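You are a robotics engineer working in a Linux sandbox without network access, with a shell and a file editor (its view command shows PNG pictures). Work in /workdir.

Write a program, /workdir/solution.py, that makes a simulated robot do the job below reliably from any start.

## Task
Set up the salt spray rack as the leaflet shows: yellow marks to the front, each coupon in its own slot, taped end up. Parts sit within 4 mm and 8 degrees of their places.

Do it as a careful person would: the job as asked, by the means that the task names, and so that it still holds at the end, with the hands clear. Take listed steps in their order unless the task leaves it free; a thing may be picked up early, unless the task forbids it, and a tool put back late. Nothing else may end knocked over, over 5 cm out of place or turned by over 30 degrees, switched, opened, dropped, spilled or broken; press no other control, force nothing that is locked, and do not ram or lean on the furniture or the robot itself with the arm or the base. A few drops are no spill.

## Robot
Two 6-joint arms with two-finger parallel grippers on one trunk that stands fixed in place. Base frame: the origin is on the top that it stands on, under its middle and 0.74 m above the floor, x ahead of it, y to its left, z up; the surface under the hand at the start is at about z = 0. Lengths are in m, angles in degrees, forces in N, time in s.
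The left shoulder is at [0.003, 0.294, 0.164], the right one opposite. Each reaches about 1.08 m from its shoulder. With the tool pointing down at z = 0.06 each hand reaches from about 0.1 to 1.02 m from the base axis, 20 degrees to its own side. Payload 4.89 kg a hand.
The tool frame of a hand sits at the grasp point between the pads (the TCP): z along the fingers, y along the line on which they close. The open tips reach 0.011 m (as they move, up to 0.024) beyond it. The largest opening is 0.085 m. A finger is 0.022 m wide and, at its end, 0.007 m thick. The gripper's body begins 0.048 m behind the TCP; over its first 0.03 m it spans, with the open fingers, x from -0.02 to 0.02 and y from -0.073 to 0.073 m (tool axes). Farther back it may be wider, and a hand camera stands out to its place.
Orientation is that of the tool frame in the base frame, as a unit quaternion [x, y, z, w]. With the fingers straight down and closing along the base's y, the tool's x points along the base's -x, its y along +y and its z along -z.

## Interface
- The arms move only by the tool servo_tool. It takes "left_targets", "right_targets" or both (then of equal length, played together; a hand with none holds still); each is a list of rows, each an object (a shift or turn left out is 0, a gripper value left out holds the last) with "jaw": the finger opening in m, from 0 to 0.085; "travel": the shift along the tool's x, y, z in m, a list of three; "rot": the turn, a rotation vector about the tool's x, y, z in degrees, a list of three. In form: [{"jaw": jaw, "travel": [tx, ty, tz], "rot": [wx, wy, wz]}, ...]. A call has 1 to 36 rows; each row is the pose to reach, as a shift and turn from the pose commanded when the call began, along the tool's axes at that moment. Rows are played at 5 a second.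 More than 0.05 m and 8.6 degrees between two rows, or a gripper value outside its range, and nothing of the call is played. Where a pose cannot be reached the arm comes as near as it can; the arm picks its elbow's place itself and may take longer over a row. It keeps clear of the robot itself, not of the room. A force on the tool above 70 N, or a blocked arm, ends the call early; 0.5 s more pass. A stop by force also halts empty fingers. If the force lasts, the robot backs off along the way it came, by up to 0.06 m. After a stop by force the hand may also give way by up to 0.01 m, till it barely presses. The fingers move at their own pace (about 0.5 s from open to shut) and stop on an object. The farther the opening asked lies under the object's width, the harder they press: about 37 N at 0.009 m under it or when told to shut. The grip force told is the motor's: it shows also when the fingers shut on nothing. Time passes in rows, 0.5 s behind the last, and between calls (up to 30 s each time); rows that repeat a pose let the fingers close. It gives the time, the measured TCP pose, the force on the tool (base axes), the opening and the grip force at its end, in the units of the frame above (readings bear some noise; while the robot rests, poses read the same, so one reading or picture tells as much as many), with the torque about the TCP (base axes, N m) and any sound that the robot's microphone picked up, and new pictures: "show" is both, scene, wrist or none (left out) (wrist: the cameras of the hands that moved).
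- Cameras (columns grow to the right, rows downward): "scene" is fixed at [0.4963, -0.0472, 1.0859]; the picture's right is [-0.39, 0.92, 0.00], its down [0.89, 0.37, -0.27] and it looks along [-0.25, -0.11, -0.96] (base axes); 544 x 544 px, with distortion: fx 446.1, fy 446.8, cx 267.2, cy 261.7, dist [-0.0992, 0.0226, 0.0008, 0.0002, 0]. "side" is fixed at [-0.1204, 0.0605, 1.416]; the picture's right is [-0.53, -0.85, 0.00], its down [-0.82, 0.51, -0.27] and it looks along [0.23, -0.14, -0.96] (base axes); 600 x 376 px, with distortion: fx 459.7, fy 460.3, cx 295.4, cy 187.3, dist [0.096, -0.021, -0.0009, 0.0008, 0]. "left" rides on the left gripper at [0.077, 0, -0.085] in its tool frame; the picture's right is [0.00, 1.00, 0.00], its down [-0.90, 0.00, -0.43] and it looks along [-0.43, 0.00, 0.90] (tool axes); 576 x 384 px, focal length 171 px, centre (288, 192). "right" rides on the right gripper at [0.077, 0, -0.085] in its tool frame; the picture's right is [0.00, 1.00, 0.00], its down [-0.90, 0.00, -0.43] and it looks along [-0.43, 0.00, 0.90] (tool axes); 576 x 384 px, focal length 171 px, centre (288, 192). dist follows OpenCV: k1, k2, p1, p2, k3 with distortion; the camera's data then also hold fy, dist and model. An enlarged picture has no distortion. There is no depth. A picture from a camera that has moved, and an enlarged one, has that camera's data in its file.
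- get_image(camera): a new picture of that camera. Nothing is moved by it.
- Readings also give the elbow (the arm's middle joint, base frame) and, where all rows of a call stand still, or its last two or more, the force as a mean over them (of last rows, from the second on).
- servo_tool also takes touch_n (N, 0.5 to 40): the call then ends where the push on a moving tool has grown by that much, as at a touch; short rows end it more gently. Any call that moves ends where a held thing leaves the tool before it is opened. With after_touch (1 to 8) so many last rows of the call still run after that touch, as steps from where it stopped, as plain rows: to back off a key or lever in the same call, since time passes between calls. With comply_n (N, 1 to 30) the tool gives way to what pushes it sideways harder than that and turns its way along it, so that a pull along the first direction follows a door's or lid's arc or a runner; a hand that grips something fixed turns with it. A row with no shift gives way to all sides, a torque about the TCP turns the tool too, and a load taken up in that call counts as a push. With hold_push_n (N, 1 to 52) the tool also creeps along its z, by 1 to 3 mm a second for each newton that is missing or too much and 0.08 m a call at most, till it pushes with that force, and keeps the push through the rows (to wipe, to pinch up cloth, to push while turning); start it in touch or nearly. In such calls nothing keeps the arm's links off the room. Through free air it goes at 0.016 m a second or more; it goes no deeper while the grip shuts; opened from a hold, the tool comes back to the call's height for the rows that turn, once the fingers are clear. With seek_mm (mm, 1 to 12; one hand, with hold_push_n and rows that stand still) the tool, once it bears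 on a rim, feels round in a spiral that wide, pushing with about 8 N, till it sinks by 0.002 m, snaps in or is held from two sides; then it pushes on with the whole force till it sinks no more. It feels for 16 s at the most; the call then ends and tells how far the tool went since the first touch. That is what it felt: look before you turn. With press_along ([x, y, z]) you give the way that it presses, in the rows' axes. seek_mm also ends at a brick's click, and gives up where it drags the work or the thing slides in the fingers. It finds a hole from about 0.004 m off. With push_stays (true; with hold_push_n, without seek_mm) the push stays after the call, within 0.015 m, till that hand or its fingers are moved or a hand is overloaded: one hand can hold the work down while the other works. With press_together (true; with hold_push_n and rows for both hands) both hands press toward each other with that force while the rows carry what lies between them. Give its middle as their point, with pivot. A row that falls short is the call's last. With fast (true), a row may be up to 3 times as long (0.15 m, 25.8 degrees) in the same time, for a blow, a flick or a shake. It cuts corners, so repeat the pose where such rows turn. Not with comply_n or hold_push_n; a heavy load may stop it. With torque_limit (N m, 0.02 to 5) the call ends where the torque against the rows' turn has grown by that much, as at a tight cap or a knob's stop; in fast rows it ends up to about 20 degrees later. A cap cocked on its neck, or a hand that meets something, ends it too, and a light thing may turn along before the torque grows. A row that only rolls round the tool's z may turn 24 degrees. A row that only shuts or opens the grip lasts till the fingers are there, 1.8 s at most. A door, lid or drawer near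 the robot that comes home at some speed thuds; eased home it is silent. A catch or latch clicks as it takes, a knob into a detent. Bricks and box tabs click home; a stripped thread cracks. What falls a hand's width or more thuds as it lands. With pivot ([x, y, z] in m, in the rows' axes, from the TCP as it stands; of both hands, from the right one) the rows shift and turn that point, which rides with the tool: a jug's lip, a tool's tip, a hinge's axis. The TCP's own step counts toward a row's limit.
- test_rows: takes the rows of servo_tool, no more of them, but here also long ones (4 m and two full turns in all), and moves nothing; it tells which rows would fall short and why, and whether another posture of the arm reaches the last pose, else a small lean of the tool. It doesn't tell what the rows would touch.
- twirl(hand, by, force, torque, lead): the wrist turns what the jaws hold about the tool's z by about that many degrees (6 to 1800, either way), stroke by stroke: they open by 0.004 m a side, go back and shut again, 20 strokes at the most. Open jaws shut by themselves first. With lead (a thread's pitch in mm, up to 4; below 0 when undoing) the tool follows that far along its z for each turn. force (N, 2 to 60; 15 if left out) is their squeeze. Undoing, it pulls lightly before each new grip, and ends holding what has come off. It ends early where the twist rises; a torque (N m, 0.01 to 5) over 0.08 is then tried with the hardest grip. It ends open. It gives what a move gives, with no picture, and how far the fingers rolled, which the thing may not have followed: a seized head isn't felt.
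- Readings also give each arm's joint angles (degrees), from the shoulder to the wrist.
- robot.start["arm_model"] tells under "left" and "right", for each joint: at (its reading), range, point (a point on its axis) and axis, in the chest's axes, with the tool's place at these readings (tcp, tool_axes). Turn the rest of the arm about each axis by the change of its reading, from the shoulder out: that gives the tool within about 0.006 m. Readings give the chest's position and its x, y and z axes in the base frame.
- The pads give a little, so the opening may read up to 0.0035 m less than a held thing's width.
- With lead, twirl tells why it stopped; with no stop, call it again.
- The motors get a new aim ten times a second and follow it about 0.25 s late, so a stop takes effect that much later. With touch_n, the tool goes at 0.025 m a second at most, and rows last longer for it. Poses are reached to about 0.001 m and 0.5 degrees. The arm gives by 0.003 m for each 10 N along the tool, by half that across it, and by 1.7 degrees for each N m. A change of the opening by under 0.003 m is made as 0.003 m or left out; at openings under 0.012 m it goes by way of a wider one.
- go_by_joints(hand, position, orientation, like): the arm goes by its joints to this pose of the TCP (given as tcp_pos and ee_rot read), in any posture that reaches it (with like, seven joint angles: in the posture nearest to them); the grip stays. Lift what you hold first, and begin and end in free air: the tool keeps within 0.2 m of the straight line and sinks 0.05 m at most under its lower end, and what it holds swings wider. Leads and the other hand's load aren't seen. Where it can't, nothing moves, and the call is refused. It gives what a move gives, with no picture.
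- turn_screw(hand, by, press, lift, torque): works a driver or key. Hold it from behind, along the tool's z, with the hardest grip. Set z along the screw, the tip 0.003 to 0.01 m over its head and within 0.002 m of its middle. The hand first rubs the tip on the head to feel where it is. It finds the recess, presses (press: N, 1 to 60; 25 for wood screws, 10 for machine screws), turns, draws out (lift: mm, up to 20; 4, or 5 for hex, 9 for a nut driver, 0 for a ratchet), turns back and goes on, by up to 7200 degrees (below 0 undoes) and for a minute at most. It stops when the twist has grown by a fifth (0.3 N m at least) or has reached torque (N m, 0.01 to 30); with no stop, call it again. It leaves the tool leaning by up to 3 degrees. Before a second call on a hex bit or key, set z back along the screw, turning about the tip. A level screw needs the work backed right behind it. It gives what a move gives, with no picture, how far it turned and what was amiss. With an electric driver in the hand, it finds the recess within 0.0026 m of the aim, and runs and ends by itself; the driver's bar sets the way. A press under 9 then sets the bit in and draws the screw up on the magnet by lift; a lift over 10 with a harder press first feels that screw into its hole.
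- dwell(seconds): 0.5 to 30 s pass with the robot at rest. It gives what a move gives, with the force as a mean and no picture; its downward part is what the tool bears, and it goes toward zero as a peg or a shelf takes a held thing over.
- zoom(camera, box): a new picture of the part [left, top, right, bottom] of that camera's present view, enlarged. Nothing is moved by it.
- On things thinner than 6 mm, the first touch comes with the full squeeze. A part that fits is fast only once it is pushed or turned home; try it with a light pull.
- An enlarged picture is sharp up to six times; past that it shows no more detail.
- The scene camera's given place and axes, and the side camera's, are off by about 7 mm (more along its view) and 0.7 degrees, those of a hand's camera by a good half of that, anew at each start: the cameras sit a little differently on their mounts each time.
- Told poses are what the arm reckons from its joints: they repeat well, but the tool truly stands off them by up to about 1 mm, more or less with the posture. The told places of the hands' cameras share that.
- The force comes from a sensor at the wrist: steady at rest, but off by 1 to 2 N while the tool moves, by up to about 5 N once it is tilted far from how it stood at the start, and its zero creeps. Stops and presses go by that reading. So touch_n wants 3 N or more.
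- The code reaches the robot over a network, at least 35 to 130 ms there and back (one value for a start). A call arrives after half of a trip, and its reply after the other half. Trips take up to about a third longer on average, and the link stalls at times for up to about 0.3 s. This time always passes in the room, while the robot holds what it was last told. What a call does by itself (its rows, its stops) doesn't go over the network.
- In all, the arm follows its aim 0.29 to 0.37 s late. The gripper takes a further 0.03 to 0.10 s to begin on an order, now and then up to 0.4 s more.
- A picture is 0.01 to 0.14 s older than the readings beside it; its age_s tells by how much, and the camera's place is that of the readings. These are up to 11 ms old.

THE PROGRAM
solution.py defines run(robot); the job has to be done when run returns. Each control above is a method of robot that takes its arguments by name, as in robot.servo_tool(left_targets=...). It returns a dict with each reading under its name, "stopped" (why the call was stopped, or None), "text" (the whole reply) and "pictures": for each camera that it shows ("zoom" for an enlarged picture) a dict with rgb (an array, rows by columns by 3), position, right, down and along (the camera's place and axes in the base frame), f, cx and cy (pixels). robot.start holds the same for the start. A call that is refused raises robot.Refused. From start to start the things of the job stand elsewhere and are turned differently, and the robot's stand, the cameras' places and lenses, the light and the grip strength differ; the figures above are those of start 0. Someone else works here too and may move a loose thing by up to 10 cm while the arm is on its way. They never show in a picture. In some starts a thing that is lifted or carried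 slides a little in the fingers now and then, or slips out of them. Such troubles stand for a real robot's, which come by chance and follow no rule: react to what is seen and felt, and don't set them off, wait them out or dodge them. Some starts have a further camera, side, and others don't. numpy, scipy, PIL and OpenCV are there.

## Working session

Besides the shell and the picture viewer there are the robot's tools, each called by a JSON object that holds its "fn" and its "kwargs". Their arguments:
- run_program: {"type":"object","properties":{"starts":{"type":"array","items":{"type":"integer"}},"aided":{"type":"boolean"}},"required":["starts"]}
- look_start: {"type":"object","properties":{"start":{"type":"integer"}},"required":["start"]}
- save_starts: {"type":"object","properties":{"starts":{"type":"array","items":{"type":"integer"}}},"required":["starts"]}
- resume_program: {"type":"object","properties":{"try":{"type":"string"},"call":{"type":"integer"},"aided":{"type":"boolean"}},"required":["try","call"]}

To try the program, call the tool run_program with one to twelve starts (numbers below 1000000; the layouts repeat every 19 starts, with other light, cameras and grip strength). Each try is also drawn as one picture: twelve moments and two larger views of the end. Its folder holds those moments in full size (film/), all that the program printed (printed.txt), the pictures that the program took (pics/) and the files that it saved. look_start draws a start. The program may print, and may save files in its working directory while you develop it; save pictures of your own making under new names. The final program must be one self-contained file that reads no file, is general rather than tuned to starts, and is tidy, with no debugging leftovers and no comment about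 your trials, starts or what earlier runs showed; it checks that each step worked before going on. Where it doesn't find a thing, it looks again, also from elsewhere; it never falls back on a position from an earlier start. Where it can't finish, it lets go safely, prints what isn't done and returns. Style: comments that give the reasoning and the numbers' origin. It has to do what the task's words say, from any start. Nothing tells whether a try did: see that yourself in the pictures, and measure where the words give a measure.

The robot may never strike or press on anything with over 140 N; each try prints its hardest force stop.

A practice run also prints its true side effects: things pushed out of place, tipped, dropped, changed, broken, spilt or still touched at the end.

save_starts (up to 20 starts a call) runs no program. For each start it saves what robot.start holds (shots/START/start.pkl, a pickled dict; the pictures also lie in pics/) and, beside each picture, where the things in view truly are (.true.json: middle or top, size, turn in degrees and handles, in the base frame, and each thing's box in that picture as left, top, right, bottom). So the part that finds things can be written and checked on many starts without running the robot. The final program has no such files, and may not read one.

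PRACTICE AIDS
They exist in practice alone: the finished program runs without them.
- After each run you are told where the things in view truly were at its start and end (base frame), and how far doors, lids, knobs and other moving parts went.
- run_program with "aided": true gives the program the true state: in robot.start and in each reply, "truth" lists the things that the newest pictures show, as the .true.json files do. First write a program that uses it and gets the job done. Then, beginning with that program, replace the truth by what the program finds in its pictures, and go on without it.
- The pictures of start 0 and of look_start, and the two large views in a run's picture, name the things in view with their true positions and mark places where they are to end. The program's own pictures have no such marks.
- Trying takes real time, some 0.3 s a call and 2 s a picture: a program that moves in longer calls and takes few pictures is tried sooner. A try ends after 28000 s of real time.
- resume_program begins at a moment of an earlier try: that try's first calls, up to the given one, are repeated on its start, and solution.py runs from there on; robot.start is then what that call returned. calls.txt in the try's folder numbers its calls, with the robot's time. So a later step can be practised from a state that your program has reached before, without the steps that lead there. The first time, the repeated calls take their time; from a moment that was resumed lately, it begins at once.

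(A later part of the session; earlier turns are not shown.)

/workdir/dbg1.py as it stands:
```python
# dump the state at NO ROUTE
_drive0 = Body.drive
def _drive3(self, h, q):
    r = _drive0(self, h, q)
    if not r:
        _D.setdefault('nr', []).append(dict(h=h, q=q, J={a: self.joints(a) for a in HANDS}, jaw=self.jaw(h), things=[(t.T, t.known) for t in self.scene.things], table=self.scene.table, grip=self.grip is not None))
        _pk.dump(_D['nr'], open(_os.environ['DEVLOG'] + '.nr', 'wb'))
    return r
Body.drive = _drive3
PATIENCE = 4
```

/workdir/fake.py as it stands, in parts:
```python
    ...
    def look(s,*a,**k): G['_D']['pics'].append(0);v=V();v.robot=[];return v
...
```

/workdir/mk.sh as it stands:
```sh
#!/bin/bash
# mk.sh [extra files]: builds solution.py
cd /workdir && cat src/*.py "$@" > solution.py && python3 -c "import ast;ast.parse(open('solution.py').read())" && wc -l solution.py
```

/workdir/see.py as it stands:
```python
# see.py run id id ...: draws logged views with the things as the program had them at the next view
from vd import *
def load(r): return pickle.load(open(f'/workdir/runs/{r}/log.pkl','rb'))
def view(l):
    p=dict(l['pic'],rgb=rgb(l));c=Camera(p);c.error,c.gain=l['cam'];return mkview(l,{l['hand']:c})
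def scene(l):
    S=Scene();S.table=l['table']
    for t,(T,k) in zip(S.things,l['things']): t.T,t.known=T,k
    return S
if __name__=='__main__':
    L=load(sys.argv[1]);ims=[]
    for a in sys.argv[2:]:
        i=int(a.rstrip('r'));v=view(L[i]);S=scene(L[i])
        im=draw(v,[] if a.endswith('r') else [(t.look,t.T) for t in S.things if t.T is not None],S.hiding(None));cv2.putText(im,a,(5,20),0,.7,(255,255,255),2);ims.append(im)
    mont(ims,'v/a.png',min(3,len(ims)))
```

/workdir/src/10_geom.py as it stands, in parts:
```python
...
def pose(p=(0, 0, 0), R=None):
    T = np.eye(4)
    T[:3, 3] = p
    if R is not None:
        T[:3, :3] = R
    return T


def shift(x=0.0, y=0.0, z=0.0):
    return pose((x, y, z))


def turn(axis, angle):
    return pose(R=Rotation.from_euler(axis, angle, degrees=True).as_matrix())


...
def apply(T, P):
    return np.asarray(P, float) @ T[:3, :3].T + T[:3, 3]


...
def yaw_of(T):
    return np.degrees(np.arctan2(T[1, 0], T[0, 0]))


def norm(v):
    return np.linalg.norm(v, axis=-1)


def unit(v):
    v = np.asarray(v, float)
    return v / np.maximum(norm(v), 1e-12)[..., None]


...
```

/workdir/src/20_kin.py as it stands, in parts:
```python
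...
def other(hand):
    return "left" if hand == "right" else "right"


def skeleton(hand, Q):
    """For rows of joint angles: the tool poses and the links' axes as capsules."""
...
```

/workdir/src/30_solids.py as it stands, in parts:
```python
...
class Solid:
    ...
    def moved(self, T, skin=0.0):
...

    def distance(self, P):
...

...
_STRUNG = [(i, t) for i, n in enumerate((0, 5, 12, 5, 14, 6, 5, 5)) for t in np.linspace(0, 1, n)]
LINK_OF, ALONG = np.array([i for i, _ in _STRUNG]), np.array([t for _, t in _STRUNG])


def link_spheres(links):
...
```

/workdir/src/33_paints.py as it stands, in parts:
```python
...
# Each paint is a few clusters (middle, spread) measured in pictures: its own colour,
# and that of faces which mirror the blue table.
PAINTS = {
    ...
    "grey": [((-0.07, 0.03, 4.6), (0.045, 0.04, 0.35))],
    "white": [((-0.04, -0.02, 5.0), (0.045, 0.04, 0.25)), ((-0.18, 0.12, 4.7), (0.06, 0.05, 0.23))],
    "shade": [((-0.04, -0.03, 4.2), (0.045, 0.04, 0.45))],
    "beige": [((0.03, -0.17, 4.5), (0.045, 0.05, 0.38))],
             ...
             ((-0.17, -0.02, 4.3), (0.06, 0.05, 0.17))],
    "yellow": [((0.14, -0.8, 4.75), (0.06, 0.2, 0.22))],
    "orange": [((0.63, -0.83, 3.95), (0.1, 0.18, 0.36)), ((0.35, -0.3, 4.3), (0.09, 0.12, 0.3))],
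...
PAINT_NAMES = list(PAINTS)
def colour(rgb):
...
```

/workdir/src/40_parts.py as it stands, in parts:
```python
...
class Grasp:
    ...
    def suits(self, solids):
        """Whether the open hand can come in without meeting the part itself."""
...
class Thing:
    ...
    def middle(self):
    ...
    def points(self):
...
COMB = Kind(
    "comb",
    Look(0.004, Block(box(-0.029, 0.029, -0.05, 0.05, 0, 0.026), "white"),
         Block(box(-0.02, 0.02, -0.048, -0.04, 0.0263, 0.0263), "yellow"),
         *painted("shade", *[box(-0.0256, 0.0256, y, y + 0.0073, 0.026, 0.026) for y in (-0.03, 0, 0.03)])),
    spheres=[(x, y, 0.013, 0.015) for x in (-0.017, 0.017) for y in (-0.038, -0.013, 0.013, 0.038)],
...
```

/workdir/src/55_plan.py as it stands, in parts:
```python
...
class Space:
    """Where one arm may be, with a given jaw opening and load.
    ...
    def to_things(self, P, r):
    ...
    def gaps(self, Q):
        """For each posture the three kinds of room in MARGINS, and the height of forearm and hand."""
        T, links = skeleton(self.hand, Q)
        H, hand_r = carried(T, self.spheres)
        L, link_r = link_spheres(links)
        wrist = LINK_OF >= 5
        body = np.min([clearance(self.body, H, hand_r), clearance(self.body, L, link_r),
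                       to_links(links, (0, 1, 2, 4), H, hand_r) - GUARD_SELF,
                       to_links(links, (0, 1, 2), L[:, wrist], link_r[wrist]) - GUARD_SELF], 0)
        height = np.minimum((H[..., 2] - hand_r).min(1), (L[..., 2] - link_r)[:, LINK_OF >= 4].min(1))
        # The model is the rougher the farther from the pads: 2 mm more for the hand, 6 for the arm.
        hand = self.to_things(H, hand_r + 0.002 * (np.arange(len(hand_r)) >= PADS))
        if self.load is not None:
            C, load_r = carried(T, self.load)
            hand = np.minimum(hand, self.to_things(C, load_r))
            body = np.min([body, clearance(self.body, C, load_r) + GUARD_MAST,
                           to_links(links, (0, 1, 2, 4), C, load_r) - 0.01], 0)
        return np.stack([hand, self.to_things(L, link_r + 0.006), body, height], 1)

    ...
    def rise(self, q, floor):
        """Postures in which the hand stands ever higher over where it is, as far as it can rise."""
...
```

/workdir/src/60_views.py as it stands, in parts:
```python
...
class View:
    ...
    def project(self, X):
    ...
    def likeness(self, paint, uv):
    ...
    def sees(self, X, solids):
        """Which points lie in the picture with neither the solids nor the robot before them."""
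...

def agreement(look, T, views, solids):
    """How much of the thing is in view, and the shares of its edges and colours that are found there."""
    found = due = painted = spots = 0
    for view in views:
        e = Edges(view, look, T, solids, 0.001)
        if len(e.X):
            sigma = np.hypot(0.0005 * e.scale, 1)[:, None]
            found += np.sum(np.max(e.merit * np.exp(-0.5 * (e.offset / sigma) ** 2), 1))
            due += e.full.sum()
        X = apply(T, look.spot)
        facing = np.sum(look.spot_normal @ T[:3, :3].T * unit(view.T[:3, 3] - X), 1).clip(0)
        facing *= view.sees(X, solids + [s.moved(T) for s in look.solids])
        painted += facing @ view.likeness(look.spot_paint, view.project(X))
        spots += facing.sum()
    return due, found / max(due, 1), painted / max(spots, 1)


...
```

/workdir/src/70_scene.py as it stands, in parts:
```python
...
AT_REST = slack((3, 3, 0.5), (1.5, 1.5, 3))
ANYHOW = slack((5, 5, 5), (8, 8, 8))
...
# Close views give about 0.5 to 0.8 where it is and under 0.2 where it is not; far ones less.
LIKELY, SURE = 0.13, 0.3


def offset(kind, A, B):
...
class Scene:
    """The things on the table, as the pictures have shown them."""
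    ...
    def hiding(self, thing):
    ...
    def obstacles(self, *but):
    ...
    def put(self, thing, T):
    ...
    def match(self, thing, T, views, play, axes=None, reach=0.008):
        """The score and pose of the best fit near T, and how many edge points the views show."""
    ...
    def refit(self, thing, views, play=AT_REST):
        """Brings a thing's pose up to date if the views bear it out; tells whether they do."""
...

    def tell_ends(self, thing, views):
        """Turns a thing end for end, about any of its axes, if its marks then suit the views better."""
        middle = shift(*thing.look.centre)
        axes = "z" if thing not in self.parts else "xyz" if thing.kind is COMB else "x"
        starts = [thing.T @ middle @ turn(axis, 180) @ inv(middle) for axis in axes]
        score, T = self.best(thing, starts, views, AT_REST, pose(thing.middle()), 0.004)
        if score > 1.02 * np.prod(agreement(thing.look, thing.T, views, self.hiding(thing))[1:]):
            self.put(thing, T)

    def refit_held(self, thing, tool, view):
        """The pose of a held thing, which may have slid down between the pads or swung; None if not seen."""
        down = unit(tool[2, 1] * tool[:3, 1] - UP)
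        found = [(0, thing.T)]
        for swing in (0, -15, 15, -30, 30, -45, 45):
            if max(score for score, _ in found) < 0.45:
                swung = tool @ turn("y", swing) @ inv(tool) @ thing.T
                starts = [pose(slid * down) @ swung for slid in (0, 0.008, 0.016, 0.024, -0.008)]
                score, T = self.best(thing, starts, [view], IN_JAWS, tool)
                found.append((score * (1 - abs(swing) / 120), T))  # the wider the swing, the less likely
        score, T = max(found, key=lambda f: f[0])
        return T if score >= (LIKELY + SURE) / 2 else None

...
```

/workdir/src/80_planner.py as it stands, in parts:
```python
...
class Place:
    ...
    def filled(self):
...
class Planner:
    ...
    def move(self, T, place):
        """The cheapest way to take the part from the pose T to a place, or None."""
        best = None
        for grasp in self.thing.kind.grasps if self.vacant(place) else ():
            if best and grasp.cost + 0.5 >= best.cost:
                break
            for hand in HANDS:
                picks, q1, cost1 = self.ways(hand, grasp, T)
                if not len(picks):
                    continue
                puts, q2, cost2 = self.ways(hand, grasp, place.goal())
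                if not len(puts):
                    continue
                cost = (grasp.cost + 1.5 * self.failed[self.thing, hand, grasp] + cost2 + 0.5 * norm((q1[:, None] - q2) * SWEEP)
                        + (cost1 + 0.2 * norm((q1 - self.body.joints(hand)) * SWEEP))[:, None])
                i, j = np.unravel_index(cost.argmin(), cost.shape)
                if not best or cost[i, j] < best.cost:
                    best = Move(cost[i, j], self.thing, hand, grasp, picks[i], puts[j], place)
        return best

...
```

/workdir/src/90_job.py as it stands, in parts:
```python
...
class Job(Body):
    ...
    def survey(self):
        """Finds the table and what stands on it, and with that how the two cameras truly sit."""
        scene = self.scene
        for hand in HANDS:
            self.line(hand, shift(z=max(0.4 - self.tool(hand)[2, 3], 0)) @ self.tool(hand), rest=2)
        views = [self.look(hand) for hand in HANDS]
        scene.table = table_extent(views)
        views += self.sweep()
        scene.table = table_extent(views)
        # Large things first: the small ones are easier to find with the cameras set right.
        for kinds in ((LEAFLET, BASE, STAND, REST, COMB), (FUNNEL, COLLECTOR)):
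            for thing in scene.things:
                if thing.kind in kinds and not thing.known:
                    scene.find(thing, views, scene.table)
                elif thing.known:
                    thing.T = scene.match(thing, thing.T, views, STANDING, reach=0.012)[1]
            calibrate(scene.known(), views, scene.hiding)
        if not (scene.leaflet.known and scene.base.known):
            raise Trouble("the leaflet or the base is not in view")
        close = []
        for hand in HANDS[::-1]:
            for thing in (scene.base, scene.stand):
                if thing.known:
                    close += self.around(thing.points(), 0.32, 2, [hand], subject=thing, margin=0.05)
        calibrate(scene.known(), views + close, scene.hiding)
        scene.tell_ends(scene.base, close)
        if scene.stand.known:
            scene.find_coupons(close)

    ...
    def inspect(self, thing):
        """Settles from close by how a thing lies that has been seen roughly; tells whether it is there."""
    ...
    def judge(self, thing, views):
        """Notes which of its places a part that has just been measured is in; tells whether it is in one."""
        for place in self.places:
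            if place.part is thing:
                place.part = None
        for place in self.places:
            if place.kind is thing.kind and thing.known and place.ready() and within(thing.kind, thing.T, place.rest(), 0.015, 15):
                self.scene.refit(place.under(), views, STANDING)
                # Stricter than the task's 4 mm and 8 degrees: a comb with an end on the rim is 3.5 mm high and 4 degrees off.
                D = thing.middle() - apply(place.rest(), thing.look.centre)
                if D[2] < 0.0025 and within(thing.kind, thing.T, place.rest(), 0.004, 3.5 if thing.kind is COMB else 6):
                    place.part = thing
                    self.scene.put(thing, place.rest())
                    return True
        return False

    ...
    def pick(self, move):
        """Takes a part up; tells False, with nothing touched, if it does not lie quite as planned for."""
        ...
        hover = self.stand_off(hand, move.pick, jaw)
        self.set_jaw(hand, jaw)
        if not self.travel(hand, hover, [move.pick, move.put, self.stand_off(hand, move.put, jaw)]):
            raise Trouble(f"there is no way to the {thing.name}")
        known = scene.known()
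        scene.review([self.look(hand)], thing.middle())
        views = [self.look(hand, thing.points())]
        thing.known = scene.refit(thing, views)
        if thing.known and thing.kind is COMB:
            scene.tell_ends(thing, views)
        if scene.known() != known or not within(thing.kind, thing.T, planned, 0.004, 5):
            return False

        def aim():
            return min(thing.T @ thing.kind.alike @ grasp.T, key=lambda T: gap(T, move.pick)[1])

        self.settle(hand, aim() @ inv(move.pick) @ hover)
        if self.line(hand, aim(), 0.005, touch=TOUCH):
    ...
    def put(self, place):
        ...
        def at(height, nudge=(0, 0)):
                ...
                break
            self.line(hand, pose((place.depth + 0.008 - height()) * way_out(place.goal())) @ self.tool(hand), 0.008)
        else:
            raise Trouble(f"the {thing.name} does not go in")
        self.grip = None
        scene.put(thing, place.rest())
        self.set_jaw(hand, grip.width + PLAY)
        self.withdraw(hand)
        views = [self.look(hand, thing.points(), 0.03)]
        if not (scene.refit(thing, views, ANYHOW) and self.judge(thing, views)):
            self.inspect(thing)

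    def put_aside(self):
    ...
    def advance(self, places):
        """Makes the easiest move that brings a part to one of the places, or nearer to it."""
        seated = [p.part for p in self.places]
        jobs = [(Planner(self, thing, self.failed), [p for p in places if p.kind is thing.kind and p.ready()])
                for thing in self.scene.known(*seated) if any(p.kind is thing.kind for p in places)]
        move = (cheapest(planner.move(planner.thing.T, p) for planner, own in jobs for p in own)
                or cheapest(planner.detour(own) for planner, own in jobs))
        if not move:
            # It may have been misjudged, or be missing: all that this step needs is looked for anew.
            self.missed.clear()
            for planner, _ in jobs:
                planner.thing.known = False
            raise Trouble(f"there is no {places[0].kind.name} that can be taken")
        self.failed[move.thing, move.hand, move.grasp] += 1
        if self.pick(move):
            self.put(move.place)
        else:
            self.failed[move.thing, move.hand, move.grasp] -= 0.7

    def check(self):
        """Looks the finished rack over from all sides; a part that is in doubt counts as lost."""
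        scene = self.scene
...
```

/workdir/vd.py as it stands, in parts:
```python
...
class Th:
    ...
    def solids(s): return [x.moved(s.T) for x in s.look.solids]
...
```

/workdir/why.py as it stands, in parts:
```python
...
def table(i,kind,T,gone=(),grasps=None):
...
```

```bash
cd /workdir && export OMP_NUM_THREADS=1 && cat > nr.py <<'EOF'
from vd import *
np.set_printoptions(precision=1,suppress=True,linewidth=200)
for a in sys.argv[1:]:
  N=pickle.load(open(f'v/fake{a}_0.txt.nr','rb'));seen=set()
  for n in N:
    key=(n['h'],tuple(n['q'][:3].round()//20),tuple(n['J'][n['h']][:3].round()//20))
    if key in seen: continue
    seen.add(key)
    S=Scene();S.table=n['table']
    for t,(T,k) in zip(S.things,n['things']): t.T,t.known=T,k
    h=n['h'];sp=Space(h,n['jaw'],S.obstacles(),S.table,n['J'][other(h)])
    print(a,h,'from',n['J'][h],'to',n['q'],'other',n['J'][other(h)],n['grip'])
    print('   gaps',(sp.gaps(np.array([n['J'][h],n['q']]))*1e3).round().tolist(),'tcp',(skeleton(h,n['q'])[0][0][:3,3]*1e3),'rise',len(sp.rise(n['J'][h],.1)),len(sp.rise(n['q'],.1)))
EOF
python3 nr.py 8 14 17 2 5 6 7
```

```text
8 left from [-120.   -20.    70.    50.    90.   -26.3] to [ 60.  -20.   70.   50.   90.  -26.3] other [ 85.8  24.1  84.4 102.  124.  101.5] False
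   gaps [[45.0, 50.0, 25.0, 520.0], [50.0, 50.0, 18.0, 520.0]] tcp [ 71.4 132.2 573.3] rise 5 4
8 left from [-120.   -20.    70.    50.    90.   -26.3] to [ 90.  -20.   70.   50.   90.  -26.3] other [ 85.8  24.1  84.4 102.  124.  101.5] False
   gaps [[45.0, 50.0, 25.0, 520.0], [50.0, 50.0, 13.0, 520.0]] tcp [-74.  165.1 573.3] rise 5 3
8 left from [ 60.  -40.   90.   50.   90.  100.8] to [-54.2 -33.6 147.  113.5  90.  122.8] other [ 45.   15.   40.   55.   90.  -10.8] False
   gaps [[50.0, 50.0, 25.0, 447.0], [23.0, 22.0, 25.0, 101.0]] tcp [300.  524.  120.1] rise 7 8
8 left from [ -0.  -20.   70.   50.   90.  100.8] to [-54.2 -33.6 147.  113.5  90.  122.8] other [ -0.  -20.   70.   50.   90.  -10.8] False
   gaps [[50.0, 50.0, 25.0, 520.0], [23.0, 22.0, 25.0, 101.0]] tcp [300.  524.  120.1] rise 5 8
8 left from [ -0.  -15.9  59.8  43.9  90.  100.8] to [-37.8 -13.9 134.  104.7 102.9 141. ] other [ -0.  -20.   70.   50.   90.  -10.8] False
   gaps [[50.0, 50.0, 25.0, 530.0], [34.0, 11.0, 25.0, 105.0]] tcp [322.9 522.8 126. ] rise 4 8
14 left from [ 75.  -40.   90.   50.   90.  -41.1] to [-51.6 -27.2 143.3 109.   97.1 -45.2] other [ 75.   -0.   50.   50.   90.  -19.8] False
   gaps [[50.0, 13.0, 25.0, 447.0], [23.0, 26.0, 25.0, 99.0]] tcp [282.9 534.  119.2] rise 7 8
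14 left from [ -0.  -20.   70.   50.   90.  -41.1] to [-51.6 -27.2 143.3 109.   97.1 -45.2] other [ -0.  -20.   70.   50.   90.  -19.8] False
   gaps [[50.0, 9.0, 25.0, 520.0], [23.0, 26.0, 25.0, 99.0]] tcp [282.9 534.  119.2] rise 5 8
14 left from [ -0.  -15.9  59.8  43.9  90.  -41.1] to [-44.4 -17.2 136.  102.9 102.3 -36.7] other [ -0.  -20.   70.   50.   90.  -19.8] False
   gaps [[50.0, 9.0, 25.0, 530.0], [34.0, 27.0, 25.0, 105.0]] tcp [295.8 535.4 126. ] rise 4 8
17 left from [ 46.8 -26.4 142.7  91.8 108.  -34.3] to [-61.3 -14.8 144.2 132.1  60.1  95.4] other [ 15. -20.  95.  75.  90. 155.] False
   gaps [[22.0, 50.0, 25.0, 99.0], [34.0, 13.0, 25.0, 100.0]] tcp [429.4 564.6 121.1] rise 8 8
17 left from [ -0.  -20.   70.   50.   90.  -34.3] to [-61.3 -14.8 144.2 132.1  60.1  95.4] other [ -0. -20.  70.  50.  90. 155.] False
   gaps [[50.0, 11.0, 25.0, 520.0], [34.0, 13.0, 25.0, 100.0]] tcp [429.4 564.6 121.1] rise 5 8
2 left from [60.  0. 50. 50. 90. 33.] to [75.  0. 50. 50. 90. 33.] other [ 73.8  27.9  93.4 135.8  85.9 -15.6] True
   gaps [[50.0, 45.0, -8.0, 546.0], [50.0, 45.0, 4.0, 546.0]] tcp [ 34.2  -1.3 599. ] rise 4 2
5 left from [ -0.  -20.   95.   75.   90.  117.7] to [ 90.  -20.   70.   50.   90.  117.7] other [ 71.4  17.4  57.9  60.9 100.1 145.5] False
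   gaps [[50.0, 50.0, 25.0, 412.0], [50.0, 27.0, 13.0, 520.0]] tcp [-74.  165.1 573.3] rise 5 3
5 left from [ -0.  -20.   95.   75.   90.  117.7] to [135.    0.   50.   50.   90.  117.7] other [ 71.4  17.4  57.9  60.9 100.1 145.5] False
   gaps [[50.0, 50.0, 25.0, 412.0], [50.0, 50.0, 25.0, 546.0]] tcp [-317.8  231.7  599. ] rise 5 4
5 left from [ -0.  -20.   95.   75.   90.  117.7] to [150.    0.   50.   50.   90.  117.7] other [ 71.4  17.4  57.9  60.9 100.1 145.5] False
   gaps [[50.0, 50.0, 25.0, 412.0], [50.0, 36.0, 25.0, 546.0]] tcp [-353.7  335.9  599. ] rise 5 4
6 right from [75.  -0.  50.  50.  90.  42.6] to [135.    0.   50.   50.   90.   42.6] other [  2.4 -12.4 115.7  84.1  99.8 154.1] False
   gaps [[50.0, 50.0, 4.0, 546.0], [50.0, 25.0, 25.0, 546.0]] tcp [-317.8 -231.7  599. ] rise 2 4
6 right from [ 42.1   7.2 120.4 130.2  70.2 -82.4] to [135.    0.   50.   50.   90.  -82.4] other [ 45.  -20.   70.   50.   90.   -9.3] False
   gaps [[15.0, 50.0, 25.0, 103.0], [50.0, 25.0, 25.0, 546.0]] tcp [-317.8 -231.7  599. ] rise 8 4
7 left from [-15.  -20.   95.   75.   90.  159.4] to [ 75.    0.   50.   50.   90.  159.4] other [ 69.3  19.6  72.8  67.  114.2 139.1] False
   gaps [[50.0, 50.0, 4.0, 405.0], [50.0, 50.0, 4.0, 546.0]] tcp [ 34.2  -1.3 599. ] rise 2 3
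```

```bash
cd /workdir && export OMP_NUM_THREADS=1 && cat > nr2.py <<'EOF'
from vd import *
np.set_printoptions(precision=1,suppress=True,linewidth=200)
for a,k in (('8',4),('14',1),('17',1)):
    n=pickle.load(open(f'v/fake{a}_0.txt.nr','rb'))[k]
    S=Scene();S.table=n['table']
    for t,(T,k) in zip(S.things,n['things']): t.T,t.known=T,k
    h=n['h'];sp=Space(h,n['jaw'],S.obstacles(),S.table,n['J'][other(h)])
    print(a,S.table*1e3,'leaflet',S.leaflet.T[:3,3]*1e3,yaw_of(S.leaflet.T))
    up=sp.rise(n['J'][h],.1);dn=sp.rise(n['q'],.1)
    print(np.array(dn));print((sp.gaps(np.array(dn))*1e3).round().T)
    Q=np.linspace(up[0],dn[-1],12);print((sp.gaps(Q)*1e3).round().T)
EOF
python3 nr2.py
```

```text
8 [ -50.  745. -520.  815.] leaflet [613. 150.   0.] -87.0
[[-54.2 -33.6 147.  113.5  90.  122.8]
 [-54.2 -35.3 144.5 109.2  90.  122.8]
 [-54.2 -36.6 141.9 105.2  90.  122.8]
 [-54.2 -38.  137.8  99.8  90.  122.8]
 [-54.2 -38.9 132.2  93.3  90.  122.8]
 [-54.2 -38.8 124.9  86.1  90.  122.8]
 [-54.2 -37.5 115.6  78.1  90.  122.8]
 [-54.2 -34.2 102.2  68.   90.  122.8]]
[[ 23.  43.  50.  50.  50.  50.  50.  50.]
 [ 22.  22.  22.  22.  22.  22.  22.  22.]
 [ 25.  25.  25.  25.  25.  25.  25.  25.]
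 [101. 121. 141. 171. 211. 261. 321. 401.]]
[[ 50.  50.  50.  50.  50.  50.  50.  50.  50.  50.  50.  50.]
 [ 50.  40.  30.  22.  15.  11.   9.  10.  13.  18.  26.  22.]
 [ 25.  25.  25.  25.  25.  25.  25.  25.  25.  25.  25.  25.]
 [520. 517. 513. 510. 504. 490. 476. 462. 447. 432. 417. 401.]]
14 [ -50.  690. -575.  760.] leaflet [562.  89.   0.] -91.0
[[-51.6 -27.2 143.3 109.   97.1 -45.2]
 [-51.6 -29.  140.8 104.8  97.1 -45.2]
 [-51.6 -30.4 138.3 100.9  97.1 -45.2]
 [-51.6 -31.9 134.4  95.5  97.1 -45.2]
 [-51.6 -33.1 129.   88.9  97.1 -45.2]
 [-51.6 -33.4 121.8  81.4  97.1 -45.2]
 [-51.6 -32.5 112.6  73.1  97.1 -45.2]
 [-51.6 -29.6  99.2  62.6  97.1 -45.2]]
[[ 23.  43.  50.  50.  50.  50.  50.  50.]
 [ 26.  26.  26.  26.  26.  26.  26.  26.]
 [ 25.  25.  25.  25.  25.  25.  25.  25.]
 [ 99. 119. 139. 169. 209. 259. 319. 399.]]
[[ 50.  50.  50.  50.  50.  50.  50.  50.  50.  50.  50.  50.]
 [  9.   7.   8.   8.   9.  11.  14.  18.  20.  25.  30.  26.]
 [ 25.  25.  25.  25.  25.  25.  25.  25.  25.  25.  25.  25.]
 [520. 518. 516. 513. 501. 487. 473. 458. 444. 429. 414. 399.]]
17 [ -50.  755. -525.  825.] leaflet [600.  37.   0.] -88.0
[[-61.3 -14.8 144.2 132.1  60.1  95.4]
 [-61.3 -17.5 142.2 127.4  60.1  95.4]
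 [-61.3 -19.8 140.1 123.   60.1  95.4]
 [-61.3 -22.6 136.7 116.9  60.1  95.4]
 [-61.3 -25.2 131.9 109.4  60.1  95.4]
 [-61.3 -27.1 125.4 101.   60.1  95.4]
 [-61.3 -27.7 116.9  91.9  60.1  95.4]
 [-61.3 -26.4 104.4  80.7  60.1  95.4]]
[[ 34.  50.  50.  50.  50.  50.  50.  50.]
 [ 13.  13.  13.  13.  13.  13.  13.  13.]
 [ 25.  25.  25.  25.  25.  25.  25.  25.]
 [100. 120. 140. 170. 210. 260. 320. 400.]]
[[ 50.  50.  50.  50.  50.  50.  50.  50.  50.  50.  50.  50.]
 [ 11.   6.   4.   3.   3.   2.   1.   2.   3.   4.   8.  13.]
 [ 25.  25.  25.  25.  25.  25.  25.  25.  25.  25.  25.  25.]
 [520. 519. 517. 507. 491. 475. 460. 446. 433. 421. 410. 400.]]
```

View /workdir/start0/pics/000_side.png

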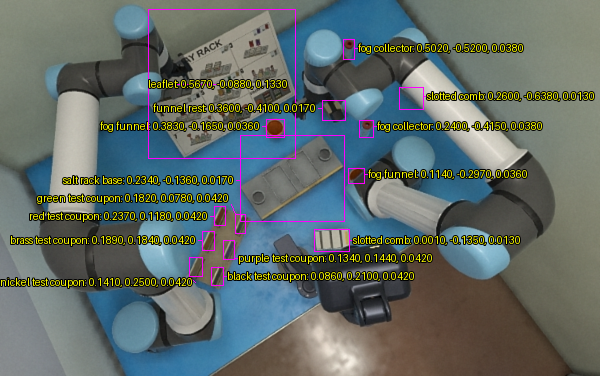

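```bash
cd /workdir && export OMP_NUM_THREADS=1 && cat > nr2.py <<'EOF'
from vd import *
np.set_printoptions(precision=1,suppress=True,linewidth=200)
for a,k in (('8',4),('14',1),('17',1)):
    n=pickle.load(open(f'v/fake{a}_0.txt.nr','rb'))[k]
    S=Scene();S.table=n['table']
    for t,(T,k) in zip(S.things,n['things']): t.T,t.known=T,k
    h=n['h'];sp=Space(h,n['jaw'],S.obstacles(),S.table,n['J'][other(h)])
    up=sp.rise(n['J'][h],.1);dn=sp.rise(n['q'],.1)
    Q=np.linspace(up[0],dn[-1],12);i=sp.gaps(Q)[:,1].argmin()
    L,r=link_spheres(skeleton(h,Q[i])[1])
    for t in S.things:
        if t.T is None: continue
        d=np.min([s.distance(L[0])-r for s in t.solids()],0)
        if d.min()<.03: print(a,t.name,t.T[:3,3]*1e3,d.min()*1e3,LINK_OF[d.argmin()],L[0][d.argmin()]*1e3)
EOF
python3 nr2.py
```

```text
8 red [172.9 223.1  23.5] 14.91596860243019 1 [136.5 285.2 164. ]
14 red [106.3 208.9  23.5] 13.46419327939101 1 [ 72.7 265.5 164. ]
17 red [124.9 267.1  23.5] 7.14703517142383 1 [145.4 290.7 164. ]
17 purple [212.6 274.7  23.5] 17.865445189437764 1 [145.4 290.7 164. ]
```

```bash
cd /workdir && export OMP_NUM_THREADS=1 && grep -n "comb" runs/007_start12/log.txt | cut -c1-150 | sed -n 1,45p
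```

```text
6:  39.2   find -> comb True 0.23 [0, 1, 2, 3, 4, 5, 6, 7, 8, 9, 10, 11, 12, 13] [431, -94, 13] tilt 0 yaw -22 ERR [  1.4 -10.9   0.2] true tilt 0 yaw
7:  39.2   find -> comb True 0.24 [0, 1, 2, 3, 4, 5, 6, 7, 8, 9, 10, 11, 12, 13] [250, -213, 13] tilt 0 yaw 172 ERR [-2.6 -5.5  0.2] true tilt 0 yaw 1
23:          comb True [431, -84, 13] tilt 0 yaw -22 ERR [ 1.2 -0.7  0.2] true tilt 0 yaw -22
24:          comb True [254, -208, 13] tilt 0 yaw 171 ERR [ 0.7 -0.1  0.2] true tilt 0 yaw 172
35:  95.4  pick comb left cost 1.6 g1 w58 lean 0/0  call 50
36: 108.7   refit -> comb ok 0.55 [23] [432, -84, 13] tilt 0 yaw -22 ERR [ 1.6 -0.5  0.4] true tilt 0 yaw -22 
38: 108.7  pick comb left cost 1.5 g0 w58 lean 0/0  call 55
39: 112.9   refit -> comb ok 0.68 [25] [254, -208, 14] tilt 0 yaw 172 ERR [ 0.7 -0.1  0.6] true tilt 0 yaw 172 
40: 125.6   refit -> comb ok 0.63 [25, 26] [254, -208, 14] tilt 0 yaw 172 ERR [ 0.8 -0.1  0.8] true tilt 0 yaw 172 
42: 129.8  put comb  call 70
48: 153.3   refit -> comb ok 0.66 [31] [257, -19, 31] tilt 0 yaw -89 ERR [ 0.7 -0.   0.3] true tilt 0 yaw -89 
52: 153.3  detour -> comb 13.8 [4s]
53: 153.3  pick comb left cost 13.8 g126 w58 lean 45/45 DETOUR call 85
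54: 163.7   refit -> comb ok 0.76 [33] [432, -83, 13] tilt 180 yaw -22 ERR [ 1.5 -0.1  0. ] true tilt 0 yaw -22 
55: 172.8   refit -> comb ok 0.80 [33, 34] [432, -83, 13] tilt 180 yaw -22 ERR [ 1.5 -0.2  0.2] true tilt 0 yaw -22 
57: 177.1  put comb ASIDE call 98
61: 202.1   refit -> comb ok 0.51 [39] [435, -80, 50] tilt 90 yaw -45 ERR [ 0.4 -0.5 -0.3] true tilt 90 yaw -45 
62: 202.1   inspect comb
63: 215.4    find -> comb True 0.55 [40, 41, 42] [436, -80, 50] tilt 90 yaw -45 ERR [ 0.9 -0.1  0.1] true tilt 90 yaw -45 
64: 215.4    refit -> comb ok 0.55 [40, 41, 42] [436, -80, 50] tilt 90 yaw -45 ERR [ 0.9 -0.1  0.1] true tilt 90 yaw -45 
66: 215.4  pick comb left cost 3.9 g14 w58 lean 45/45  call 120
67: 223.2   refit -> comb ok 0.37 [44] [435, -80, 50] tilt 90 yaw -45 ERR [ 0.2  0.  -0.4] true tilt 90 yaw -45 
69: 223.2  pick comb left cost 3.8 g15 w58 lean 45/45  call 125
70: 233.5   GONE ['comb'] [45]
71: 233.5   refit -> comb FAILED 0.09 [46] [435, -80, 50] tilt 90 yaw -45 ERR [ 0.1 -0.2 -0.5] true tilt 90 yaw -45 
73: 233.5  search comb call 132
74: 250.4   find -> comb True 0.41 [47, 48, 49] [436, -80, 50] tilt 90 yaw 135 ERR [ 1.3 -0.   0.1] true tilt 90 yaw -45 
75: 250.4   inspect comb
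76: 265.9    find -> comb True 0.41 [50, 51, 52] [436, -80, 50] tilt 90 yaw 135 ERR [ 1.2 -0.2  0.3] true tilt 90 yaw -45 
77: 265.9    refit -> comb ok 0.62 [50, 51, 52] [436, -80, 50] tilt 90 yaw -45 ERR [ 1.2 -0.2  0.4] true tilt 90 yaw -45 
80: 265.9  pick comb left cost 4.3 g14 w58 lean 45/45  call 148
81: 273.7   refit -> comb ok 0.38 [54] [435, -80, 50] tilt 90 yaw -45 ERR [ 0.1 -0.2 -0.4] true tilt 90 yaw -45 
83: 273.7  pick comb right cost 4.0 g15 w58 lean 45/45  call 153
84: 287.1   GONE ['comb'] [55]
85: 287.1   refit -> comb FAILED 0.10 [56] [435, -80, 50] tilt 90 yaw -45 ERR [-0.1 -0.4 -0.4] true tilt 90 yaw -45 
87: 287.1  search comb call 160
88: 302.5   find -> comb True 0.26 [57, 58, 59] [435, -81, 50] tilt 90 yaw -45 ERR [-0.1 -0.5 -0.4] true tilt 90 yaw -45 
89: 302.5   inspect comb
90: 316.3    find -> comb True 0.50 [60, 61, 62] [435, -80, 50] tilt 90 yaw -45 ERR [0.4 0.  0.3] true tilt 90 yaw -45 
91: 316.3    refit -> comb ok 0.50 [60, 61, 62] [435, -80, 50] tilt 90 yaw -45 ERR [0.4 0.  0.3] true tilt 90 yaw -45 
94: 316.3  pick comb left cost 4.8 g14 w58 lean 45/45  call 175
95: 326.7   refit -> comb ok 0.41 [64] [435, -80, 50] tilt 90 yaw -45 ERR [ 0.4 -0.2 -0.5] true tilt 90 yaw -45 
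97: 326.7  pick comb left cost 4.2 g15 w58 lean 45/45  call 181
98: 337.2   GONE ['comb'] [65]
99: 337.2   refit -> comb FAILED 0.09 [66] [435, -80, 49] tilt 90 yaw -45 ERR [ 0.2 -0.4 -0.6] true tilt 90 yaw -45 
```

```bash
cd /workdir && export OMP_NUM_THREADS=1 && cat > col1.py <<'EOF'
from see import *
np.set_printoptions(precision=2,suppress=True,linewidth=200)
import collections
for r in ('007_start12','007_start0'):
  L=load(r);acc=collections.defaultdict(list)
  for i,l in enumerate(L[22:130],22):
    S=scene(l);v=None
    for t in S.things[4:6]:
        if t.T is None or not t.known: continue
        if norm(l['T'][:3,3]-t.middle())>.3: continue
        v=v or view(l)
        X=apply(t.T,t.look.spot);N=t.look.spot_normal@t.T[:3,:3].T
        f=np.sum(N*unit(v.T[:3,3]-X),1)*v.sees(X,S.hiding(t)+t.solids())
        f=np.sum(N*unit(v.T[:3,3]-X),1)*v.sees(X,S.hiding(t)+[s.moved(t.T) for s in t.look.solids])
        c=colour(v.at(v.rgb,v.project(X)))
        for k in np.flatnonzero(f>.3):
            acc[PAINT_NAMES[t.look.spot_paint[k]],'up' if N[k,2]>.7 else 'side'].append(c[k])
  for k,c in acc.items():
    c=np.array(c);print(r,k,len(c),*[np.percentile(c[:,j],[10,25,50,75,90]) for j in range(3)])
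EOF
python3 col1.py; python3 see.py 007_start12 44r 46r 50r 51r 52r 40r
```

```text
007_start12 ('white', 'up') 1422 [-0.11 -0.1  -0.09 -0.09 -0.08] [-0.05 -0.03 -0.02 -0.02 -0.  ] [4.86 5.02 5.13 5.23 5.28]
007_start12 ('shade', 'up') 1840 [-0.11 -0.1  -0.09 -0.08 -0.07] [-0.1  -0.07 -0.05 -0.03 -0.02] [3.96 4.16 4.41 4.71 4.92]
007_start12 ('yellow', 'up') 308 [-0.04  0.01  0.05  0.08  0.1 ] [-1.02 -0.9  -0.58 -0.37 -0.2 ] [4.53 4.63 4.88 4.98 5.05]
007_start12 ('white', 'side') 1591 [-0.3  -0.26 -0.23 -0.2  -0.16] [0.   0.06 0.1  0.14 0.17] [4.26 4.41 4.56 4.68 4.79]
007_start12 ('shade', 'side') 1548 [-0.26 -0.24 -0.22 -0.19 -0.13] [0.   0.06 0.09 0.12 0.14] [4.19 4.32 4.52 4.65 4.74]
007_start12 ('yellow', 'side') 560 [-0.28 -0.24 -0.19 -0.11 -0.07] [-0.4  -0.28  0.05  0.12  0.17] [4.21 4.29 4.37 4.54 4.68]
007_start0 ('white', 'up') 542 [-0.1  -0.09 -0.08 -0.04 -0.03] [-0.04 -0.02 -0.02 -0.01 -0.  ] [4.84 5.04 5.18 5.28 5.35]
007_start0 ('shade', 'up') 276 [-0.05 -0.05 -0.04 -0.03 -0.02] [-0.05 -0.04 -0.03 -0.02 -0.02] [4.14 4.29 4.51 4.73 4.86]
007_start0 ('yellow', 'up') 88 [0.08 0.1  0.13 0.14 0.15] [-0.89 -0.86 -0.74 -0.51 -0.41] [4.7  4.76 4.82 4.94 5.01]
007_start0 ('white', 'side') 1283 [-0.28 -0.25 -0.2  -0.13 -0.1 ] [0.03 0.07 0.11 0.13 0.15] [4.33 4.57 4.7  4.82 4.93]
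007_start0 ('shade', 'side') 1792 [-0.18 -0.16 -0.13 -0.11 -0.1 ] [-0.02  0.03  0.07  0.09  0.11] [4.25 4.45 4.73 4.88 4.95]
007_start0 ('yellow', 'side') 556 [-0.2  -0.17 -0.15 -0.07 -0.04] [-0.68 -0.54  0.09  0.12  0.13] [4.28 4.33 4.5  4.62 4.72]
```

View /workdir/v/a.png

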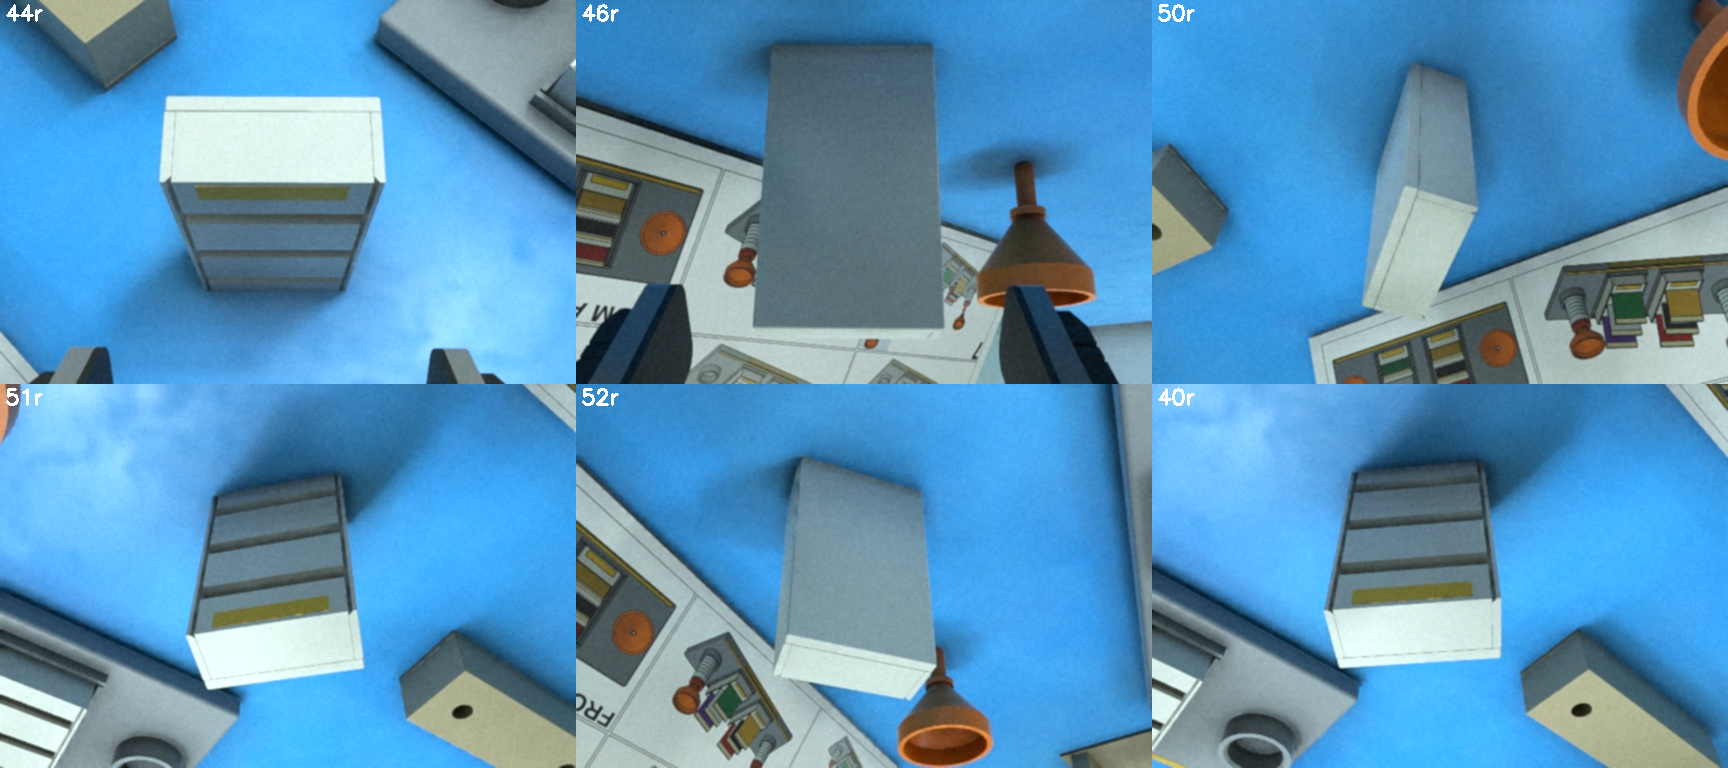

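```bash
cd /workdir && export OMP_NUM_THREADS=1 && python3 - <<'EOF'
import re
def sub(f,a,b,n=1):
    s=open('src/'+f).read();assert s.count(a)>=1,(f,a);assert n==0 or s.count(a)==n,(f,a,s.count(a));open('src/'+f,'w').write(s.replace(a,b))
sub('33_paints.py','''((-0.18, 0.12, 4.7), (0.06, 0.05, 0.23))],
    "shade": [((-0.04, -0.03, 4.2), (0.045, 0.04, 0.45))],''','''((-0.2, 0.11, 4.6), (0.06, 0.05, 0.25))],
    "shade": [((-0.05, -0.03, 4.2), (0.045, 0.04, 0.45)), ((-0.18, 0.07, 4.1), (0.05, 0.04, 0.3))],''')
sub('33_paints.py','''"yellow": [((0.14, -0.8, 4.75), (0.06, 0.2, 0.22))],''','''"yellow": [((0.12, -0.8, 4.75), (0.06, 0.2, 0.22)), ((-0.07, -0.6, 4.3), (0.06, 0.15, 0.2))],''')
sub('33_paints.py','and that of faces which mirror the blue table.','and that of faces which mirror the blue table or have their light from it.')
sub('60_views.py','''def agreement(look, T, views, solids):''','''def colours(look, T, view, solids):
    """For each point on a thing's faces: how squarely the view shows it, and how well its colour suits."""
    X = apply(T, look.spot)
    facing = np.sum(look.spot_normal @ T[:3, :3].T * unit(view.T[:3, 3] - X), 1).clip(0)
    facing *= view.sees(X, solids + [s.moved(T) for s in look.solids])
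    return facing, view.likeness(look.spot_paint, view.project(X))


def agreement(look, T, views, solids):''')
sub('60_views.py','''        X = apply(T, look.spot)
        facing = np.sum(look.spot_normal @ T[:3, :3].T * unit(view.T[:3, 3] - X), 1).clip(0)
        facing *= view.sees(X, solids + [s.moved(T) for s in look.solids])
        painted += facing @ view.likeness(look.spot_paint, view.project(X))
''','''        facing, suits = colours(look, T, view, solids)
        painted += facing @ suits
''')
s=open('src/70_scene.py').read()
a=s.index('    def tell_ends');b=s.index('    def refit_held')
s=s[:a]+'''    def tell_ends(self, thing, views):
        """Turns a thing end for end, about any of its axes, if the views have its mark elsewhere.

        A mark counts for a pose where it is seen, and against it where it ought to be."""
        look, hiding = thing.look, self.hiding(thing)
        mark = np.isin(look.spot_paint, MARKS)

        def evidence(T):
            return sum(facing[mark] @ (suits[mark] - 0.3) for facing, suits in (colours(look, T, v, hiding) for v in views))

        axes = "xyz" if thing in self.parts else "z"
        turned = max((thing.T @ shift(*look.centre) @ turn(axis, 180) @ shift(*-look.centre) for axis in axes), key=evidence)
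        if evidence(turned) > evidence(thing.T) + 0.5:
            self.put(thing, turned)

'''+s[b:]
s=s.replace('''LIKELY, SURE = 0.13, 0.3
''','''LIKELY, SURE = 0.13, 0.3
MARKS = [PAINT_NAMES.index(paint) for paint in ("yellow", "tape", "cap")]
''')
open('src/70_scene.py','w').write(s)
sub('55_plan.py','''        return np.stack([hand, self.to_things(L, link_r + 0.006), body, height], 1)''','''        # The shoulder only turns at its own height, just over a coupon in the rack, and needs no more than the guard.
        body = np.minimum(body, self.to_things(L[:, SHOULDER], link_r[SHOULDER]))
        return np.stack([hand, self.to_things(L[:, ~SHOULDER], link_r[~SHOULDER] + 0.006), body, height], 1)''')
sub('30_solids.py','''np.array([t for _, t in _STRUNG])
''','''np.array([t for _, t in _STRUNG])
SHOULDER = LINK_OF + ALONG <= 2
''')
sub('80_planner.py','''grasp.cost + 1.5 * self.failed[self.thing, hand, grasp] + cost2''','''grasp.cost + self.failed[self.thing, hand, grasp] + 0.5 * self.failed[self.thing, hand] + cost2''')
sub('90_job.py','''        self.failed[move.thing, move.hand, move.grasp] += 1
        if self.pick(move):
            self.put(move.place)
        else:
            self.failed[move.thing, move.hand, move.grasp] -= 0.7
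''','''        try:
            if self.pick(move):
                self.put(move.place)
        finally:
            if not move.place.filled():
                self.failed.update([(move.thing, move.hand), (move.thing, move.hand, move.grasp)])
''')
sub('90_job.py','''        views = [self.look(hand, thing.points(), 0.03)]
        if not (scene.refit(thing, views, ANYHOW) and self.judge(thing, views)):
            self.inspect(thing)
''','''        views = [self.look(hand, thing.points(), 0.03)]
        if not (scene.refit(thing, views, ANYHOW) and self.judge(thing, views)):
            self.inspect(thing)
''')
sub('90_job.py','''        for place in self.places:
            if place.part is thing:
                place.part = None
''','''        for place in self.places:
            if place.part is thing:
                place.part = None
        self.scene.tell_ends(thing, views)
''')
EOF
cat > t16.py <<'EOF'
from see import *
L=load('007_start12')
for ids,k in (([23],4),([25],5),([31],5),([33],4),([39],4),([40,41,42],4),([44],4),([46],4),([47,48,49],4),([50,51,52],4)):
    V=[view(L[i]) for i in ids];S=scene(L[ids[-1]+1]);t=S.things[k];look=t.look;mark=np.isin(look.spot_paint,MARKS)
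    out=[]
    for ax in ' xyz':
        T=t.T if ax==' ' else t.T@shift(*look.centre)@turn(ax,180)@shift(*-look.centre)
        e=sum(f[mark]@(s[mark]-.3) for f,s in (colours(look,T,v,S.hiding(t)) for v in V))
        out.append(f'{e:5.1f}/{S.match(t,T,V,AT_REST,pose(t.middle()))[0]:.2f}')
    print(ids,mark.sum(),*out)
EOF
python3 t16.py
```

```text
[23] 22   0.0/0.68  12.1/0.58  -5.7/0.36   0.0/0.65
[25] 22  14.5/0.69   0.0/0.69   0.0/0.63  -4.7/0.36
[31] 22  13.5/0.66   0.0/0.66   0.0/0.59  -4.1/0.34
[33] 22   0.0/0.80  13.9/0.74  -4.4/0.39   0.0/0.74
[39] 22   0.0/0.56  13.3/0.50  -4.9/0.31   0.0/0.54
[40, 41, 42] 22   8.4/0.68  -4.2/0.35  -5.4/0.32  -2.5/0.54
[44] 22   0.0/0.65   5.7/0.70  -1.8/0.24   0.0/0.64
[46] 22  -5.2/0.26   0.0/0.66   0.0/0.66  -5.6/0.24
[47, 48, 49] 22  -2.0/0.56  -3.4/0.38  -2.9/0.39   3.0/0.68
[50, 51, 52] 22   8.3/0.73  -4.0/0.38  -5.2/0.35  -2.6/0.58
```

```bash
cd /workdir && export OMP_NUM_THREADS=1 && cat > ed.py <<'EOF'
def sub(f,a,b,n=1):
    s=open('/workdir/src/'+f).read();assert s.count(a)>=1,(f,a);assert n==0 or s.count(a)==n,(f,a,s.count(a));open('/workdir/src/'+f,'w').write(s.replace(a,b))
def cut(f,a,b,new):
    s=open('/workdir/src/'+f).read();i=s.index(a);j=s.index(b,i) if b else len(s);open('/workdir/src/'+f,'w').write(s[:i]+new+s[j:])
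EOF
python3 - <<'EOF'
from ed import *
sub('90_job.py','''        self.scene.tell_ends(thing, views)
        for place''','''        for place''')
sub('90_job.py','''        try:
            if self.pick(move):
                self.put(move.place)
        finally:
            if not move.place.filled():
                self.failed.update([(move.thing, move.hand), (move.thing, move.hand, move.grasp)])
''','''        tried = (move.thing, move.hand), (move.thing, move.hand, move.grasp)
        self.failed.update(tried)
        if self.pick(move):
            self.put(move.place)
        else:
            self.failed.subtract(dict.fromkeys(tried, 0.8))
''')
sub('90_job.py','''        if thing.known and thing.kind is COMB:
            scene.tell_ends''','''        if thing.known:
            scene.tell_ends''')
sub('90_job.py','''        if not (scene.refit(thing, views, ANYHOW) and self.judge(thing, views)):
            self.inspect(thing)
''','''        seen = scene.refit(thing, views, ANYHOW)
        scene.tell_ends(thing, views)
        if not (seen and self.judge(thing, views)):
            self.inspect(thing)
''')
EOF
./mk.sh devtail.py dbg1.py && timeout 550 python3 fake.py 8 14 17 | cut -c1-260;  ./mk.sh devtail.py
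```

```text
1993 solution.py
8 0 22s 453 comb:l1.7 comb:r1.8 red:r0.4 purp:r0.7 nick:l0.9 blac:l1.5 gree:r0.5 bras:r0.7 coll:r0.2 coll:r0.4 funn:r0.4 funn:l0.9 [] NOROUTE
17 0 11s 408 comb:r2.1 comb:r5.8 purp:l2.0 red:l3.7 nick:l2.0 blac:l2.7 gree:r0.7 bras:l2.2 coll:r0.5 coll:r0.6 funn:r0.3 funn:r0.3 [] 
14 0 35s 550 comb:r1.7 comb:l2.0 purp:r1.1 red:r1.3 nick:l1.3 blac:l1.7 gree:r0.5 bras:r1.1 coll:r0.4 coll:l0.9 funn:r0.7 funn:l1.1 [] NOROUTE
1983 solution.py
```

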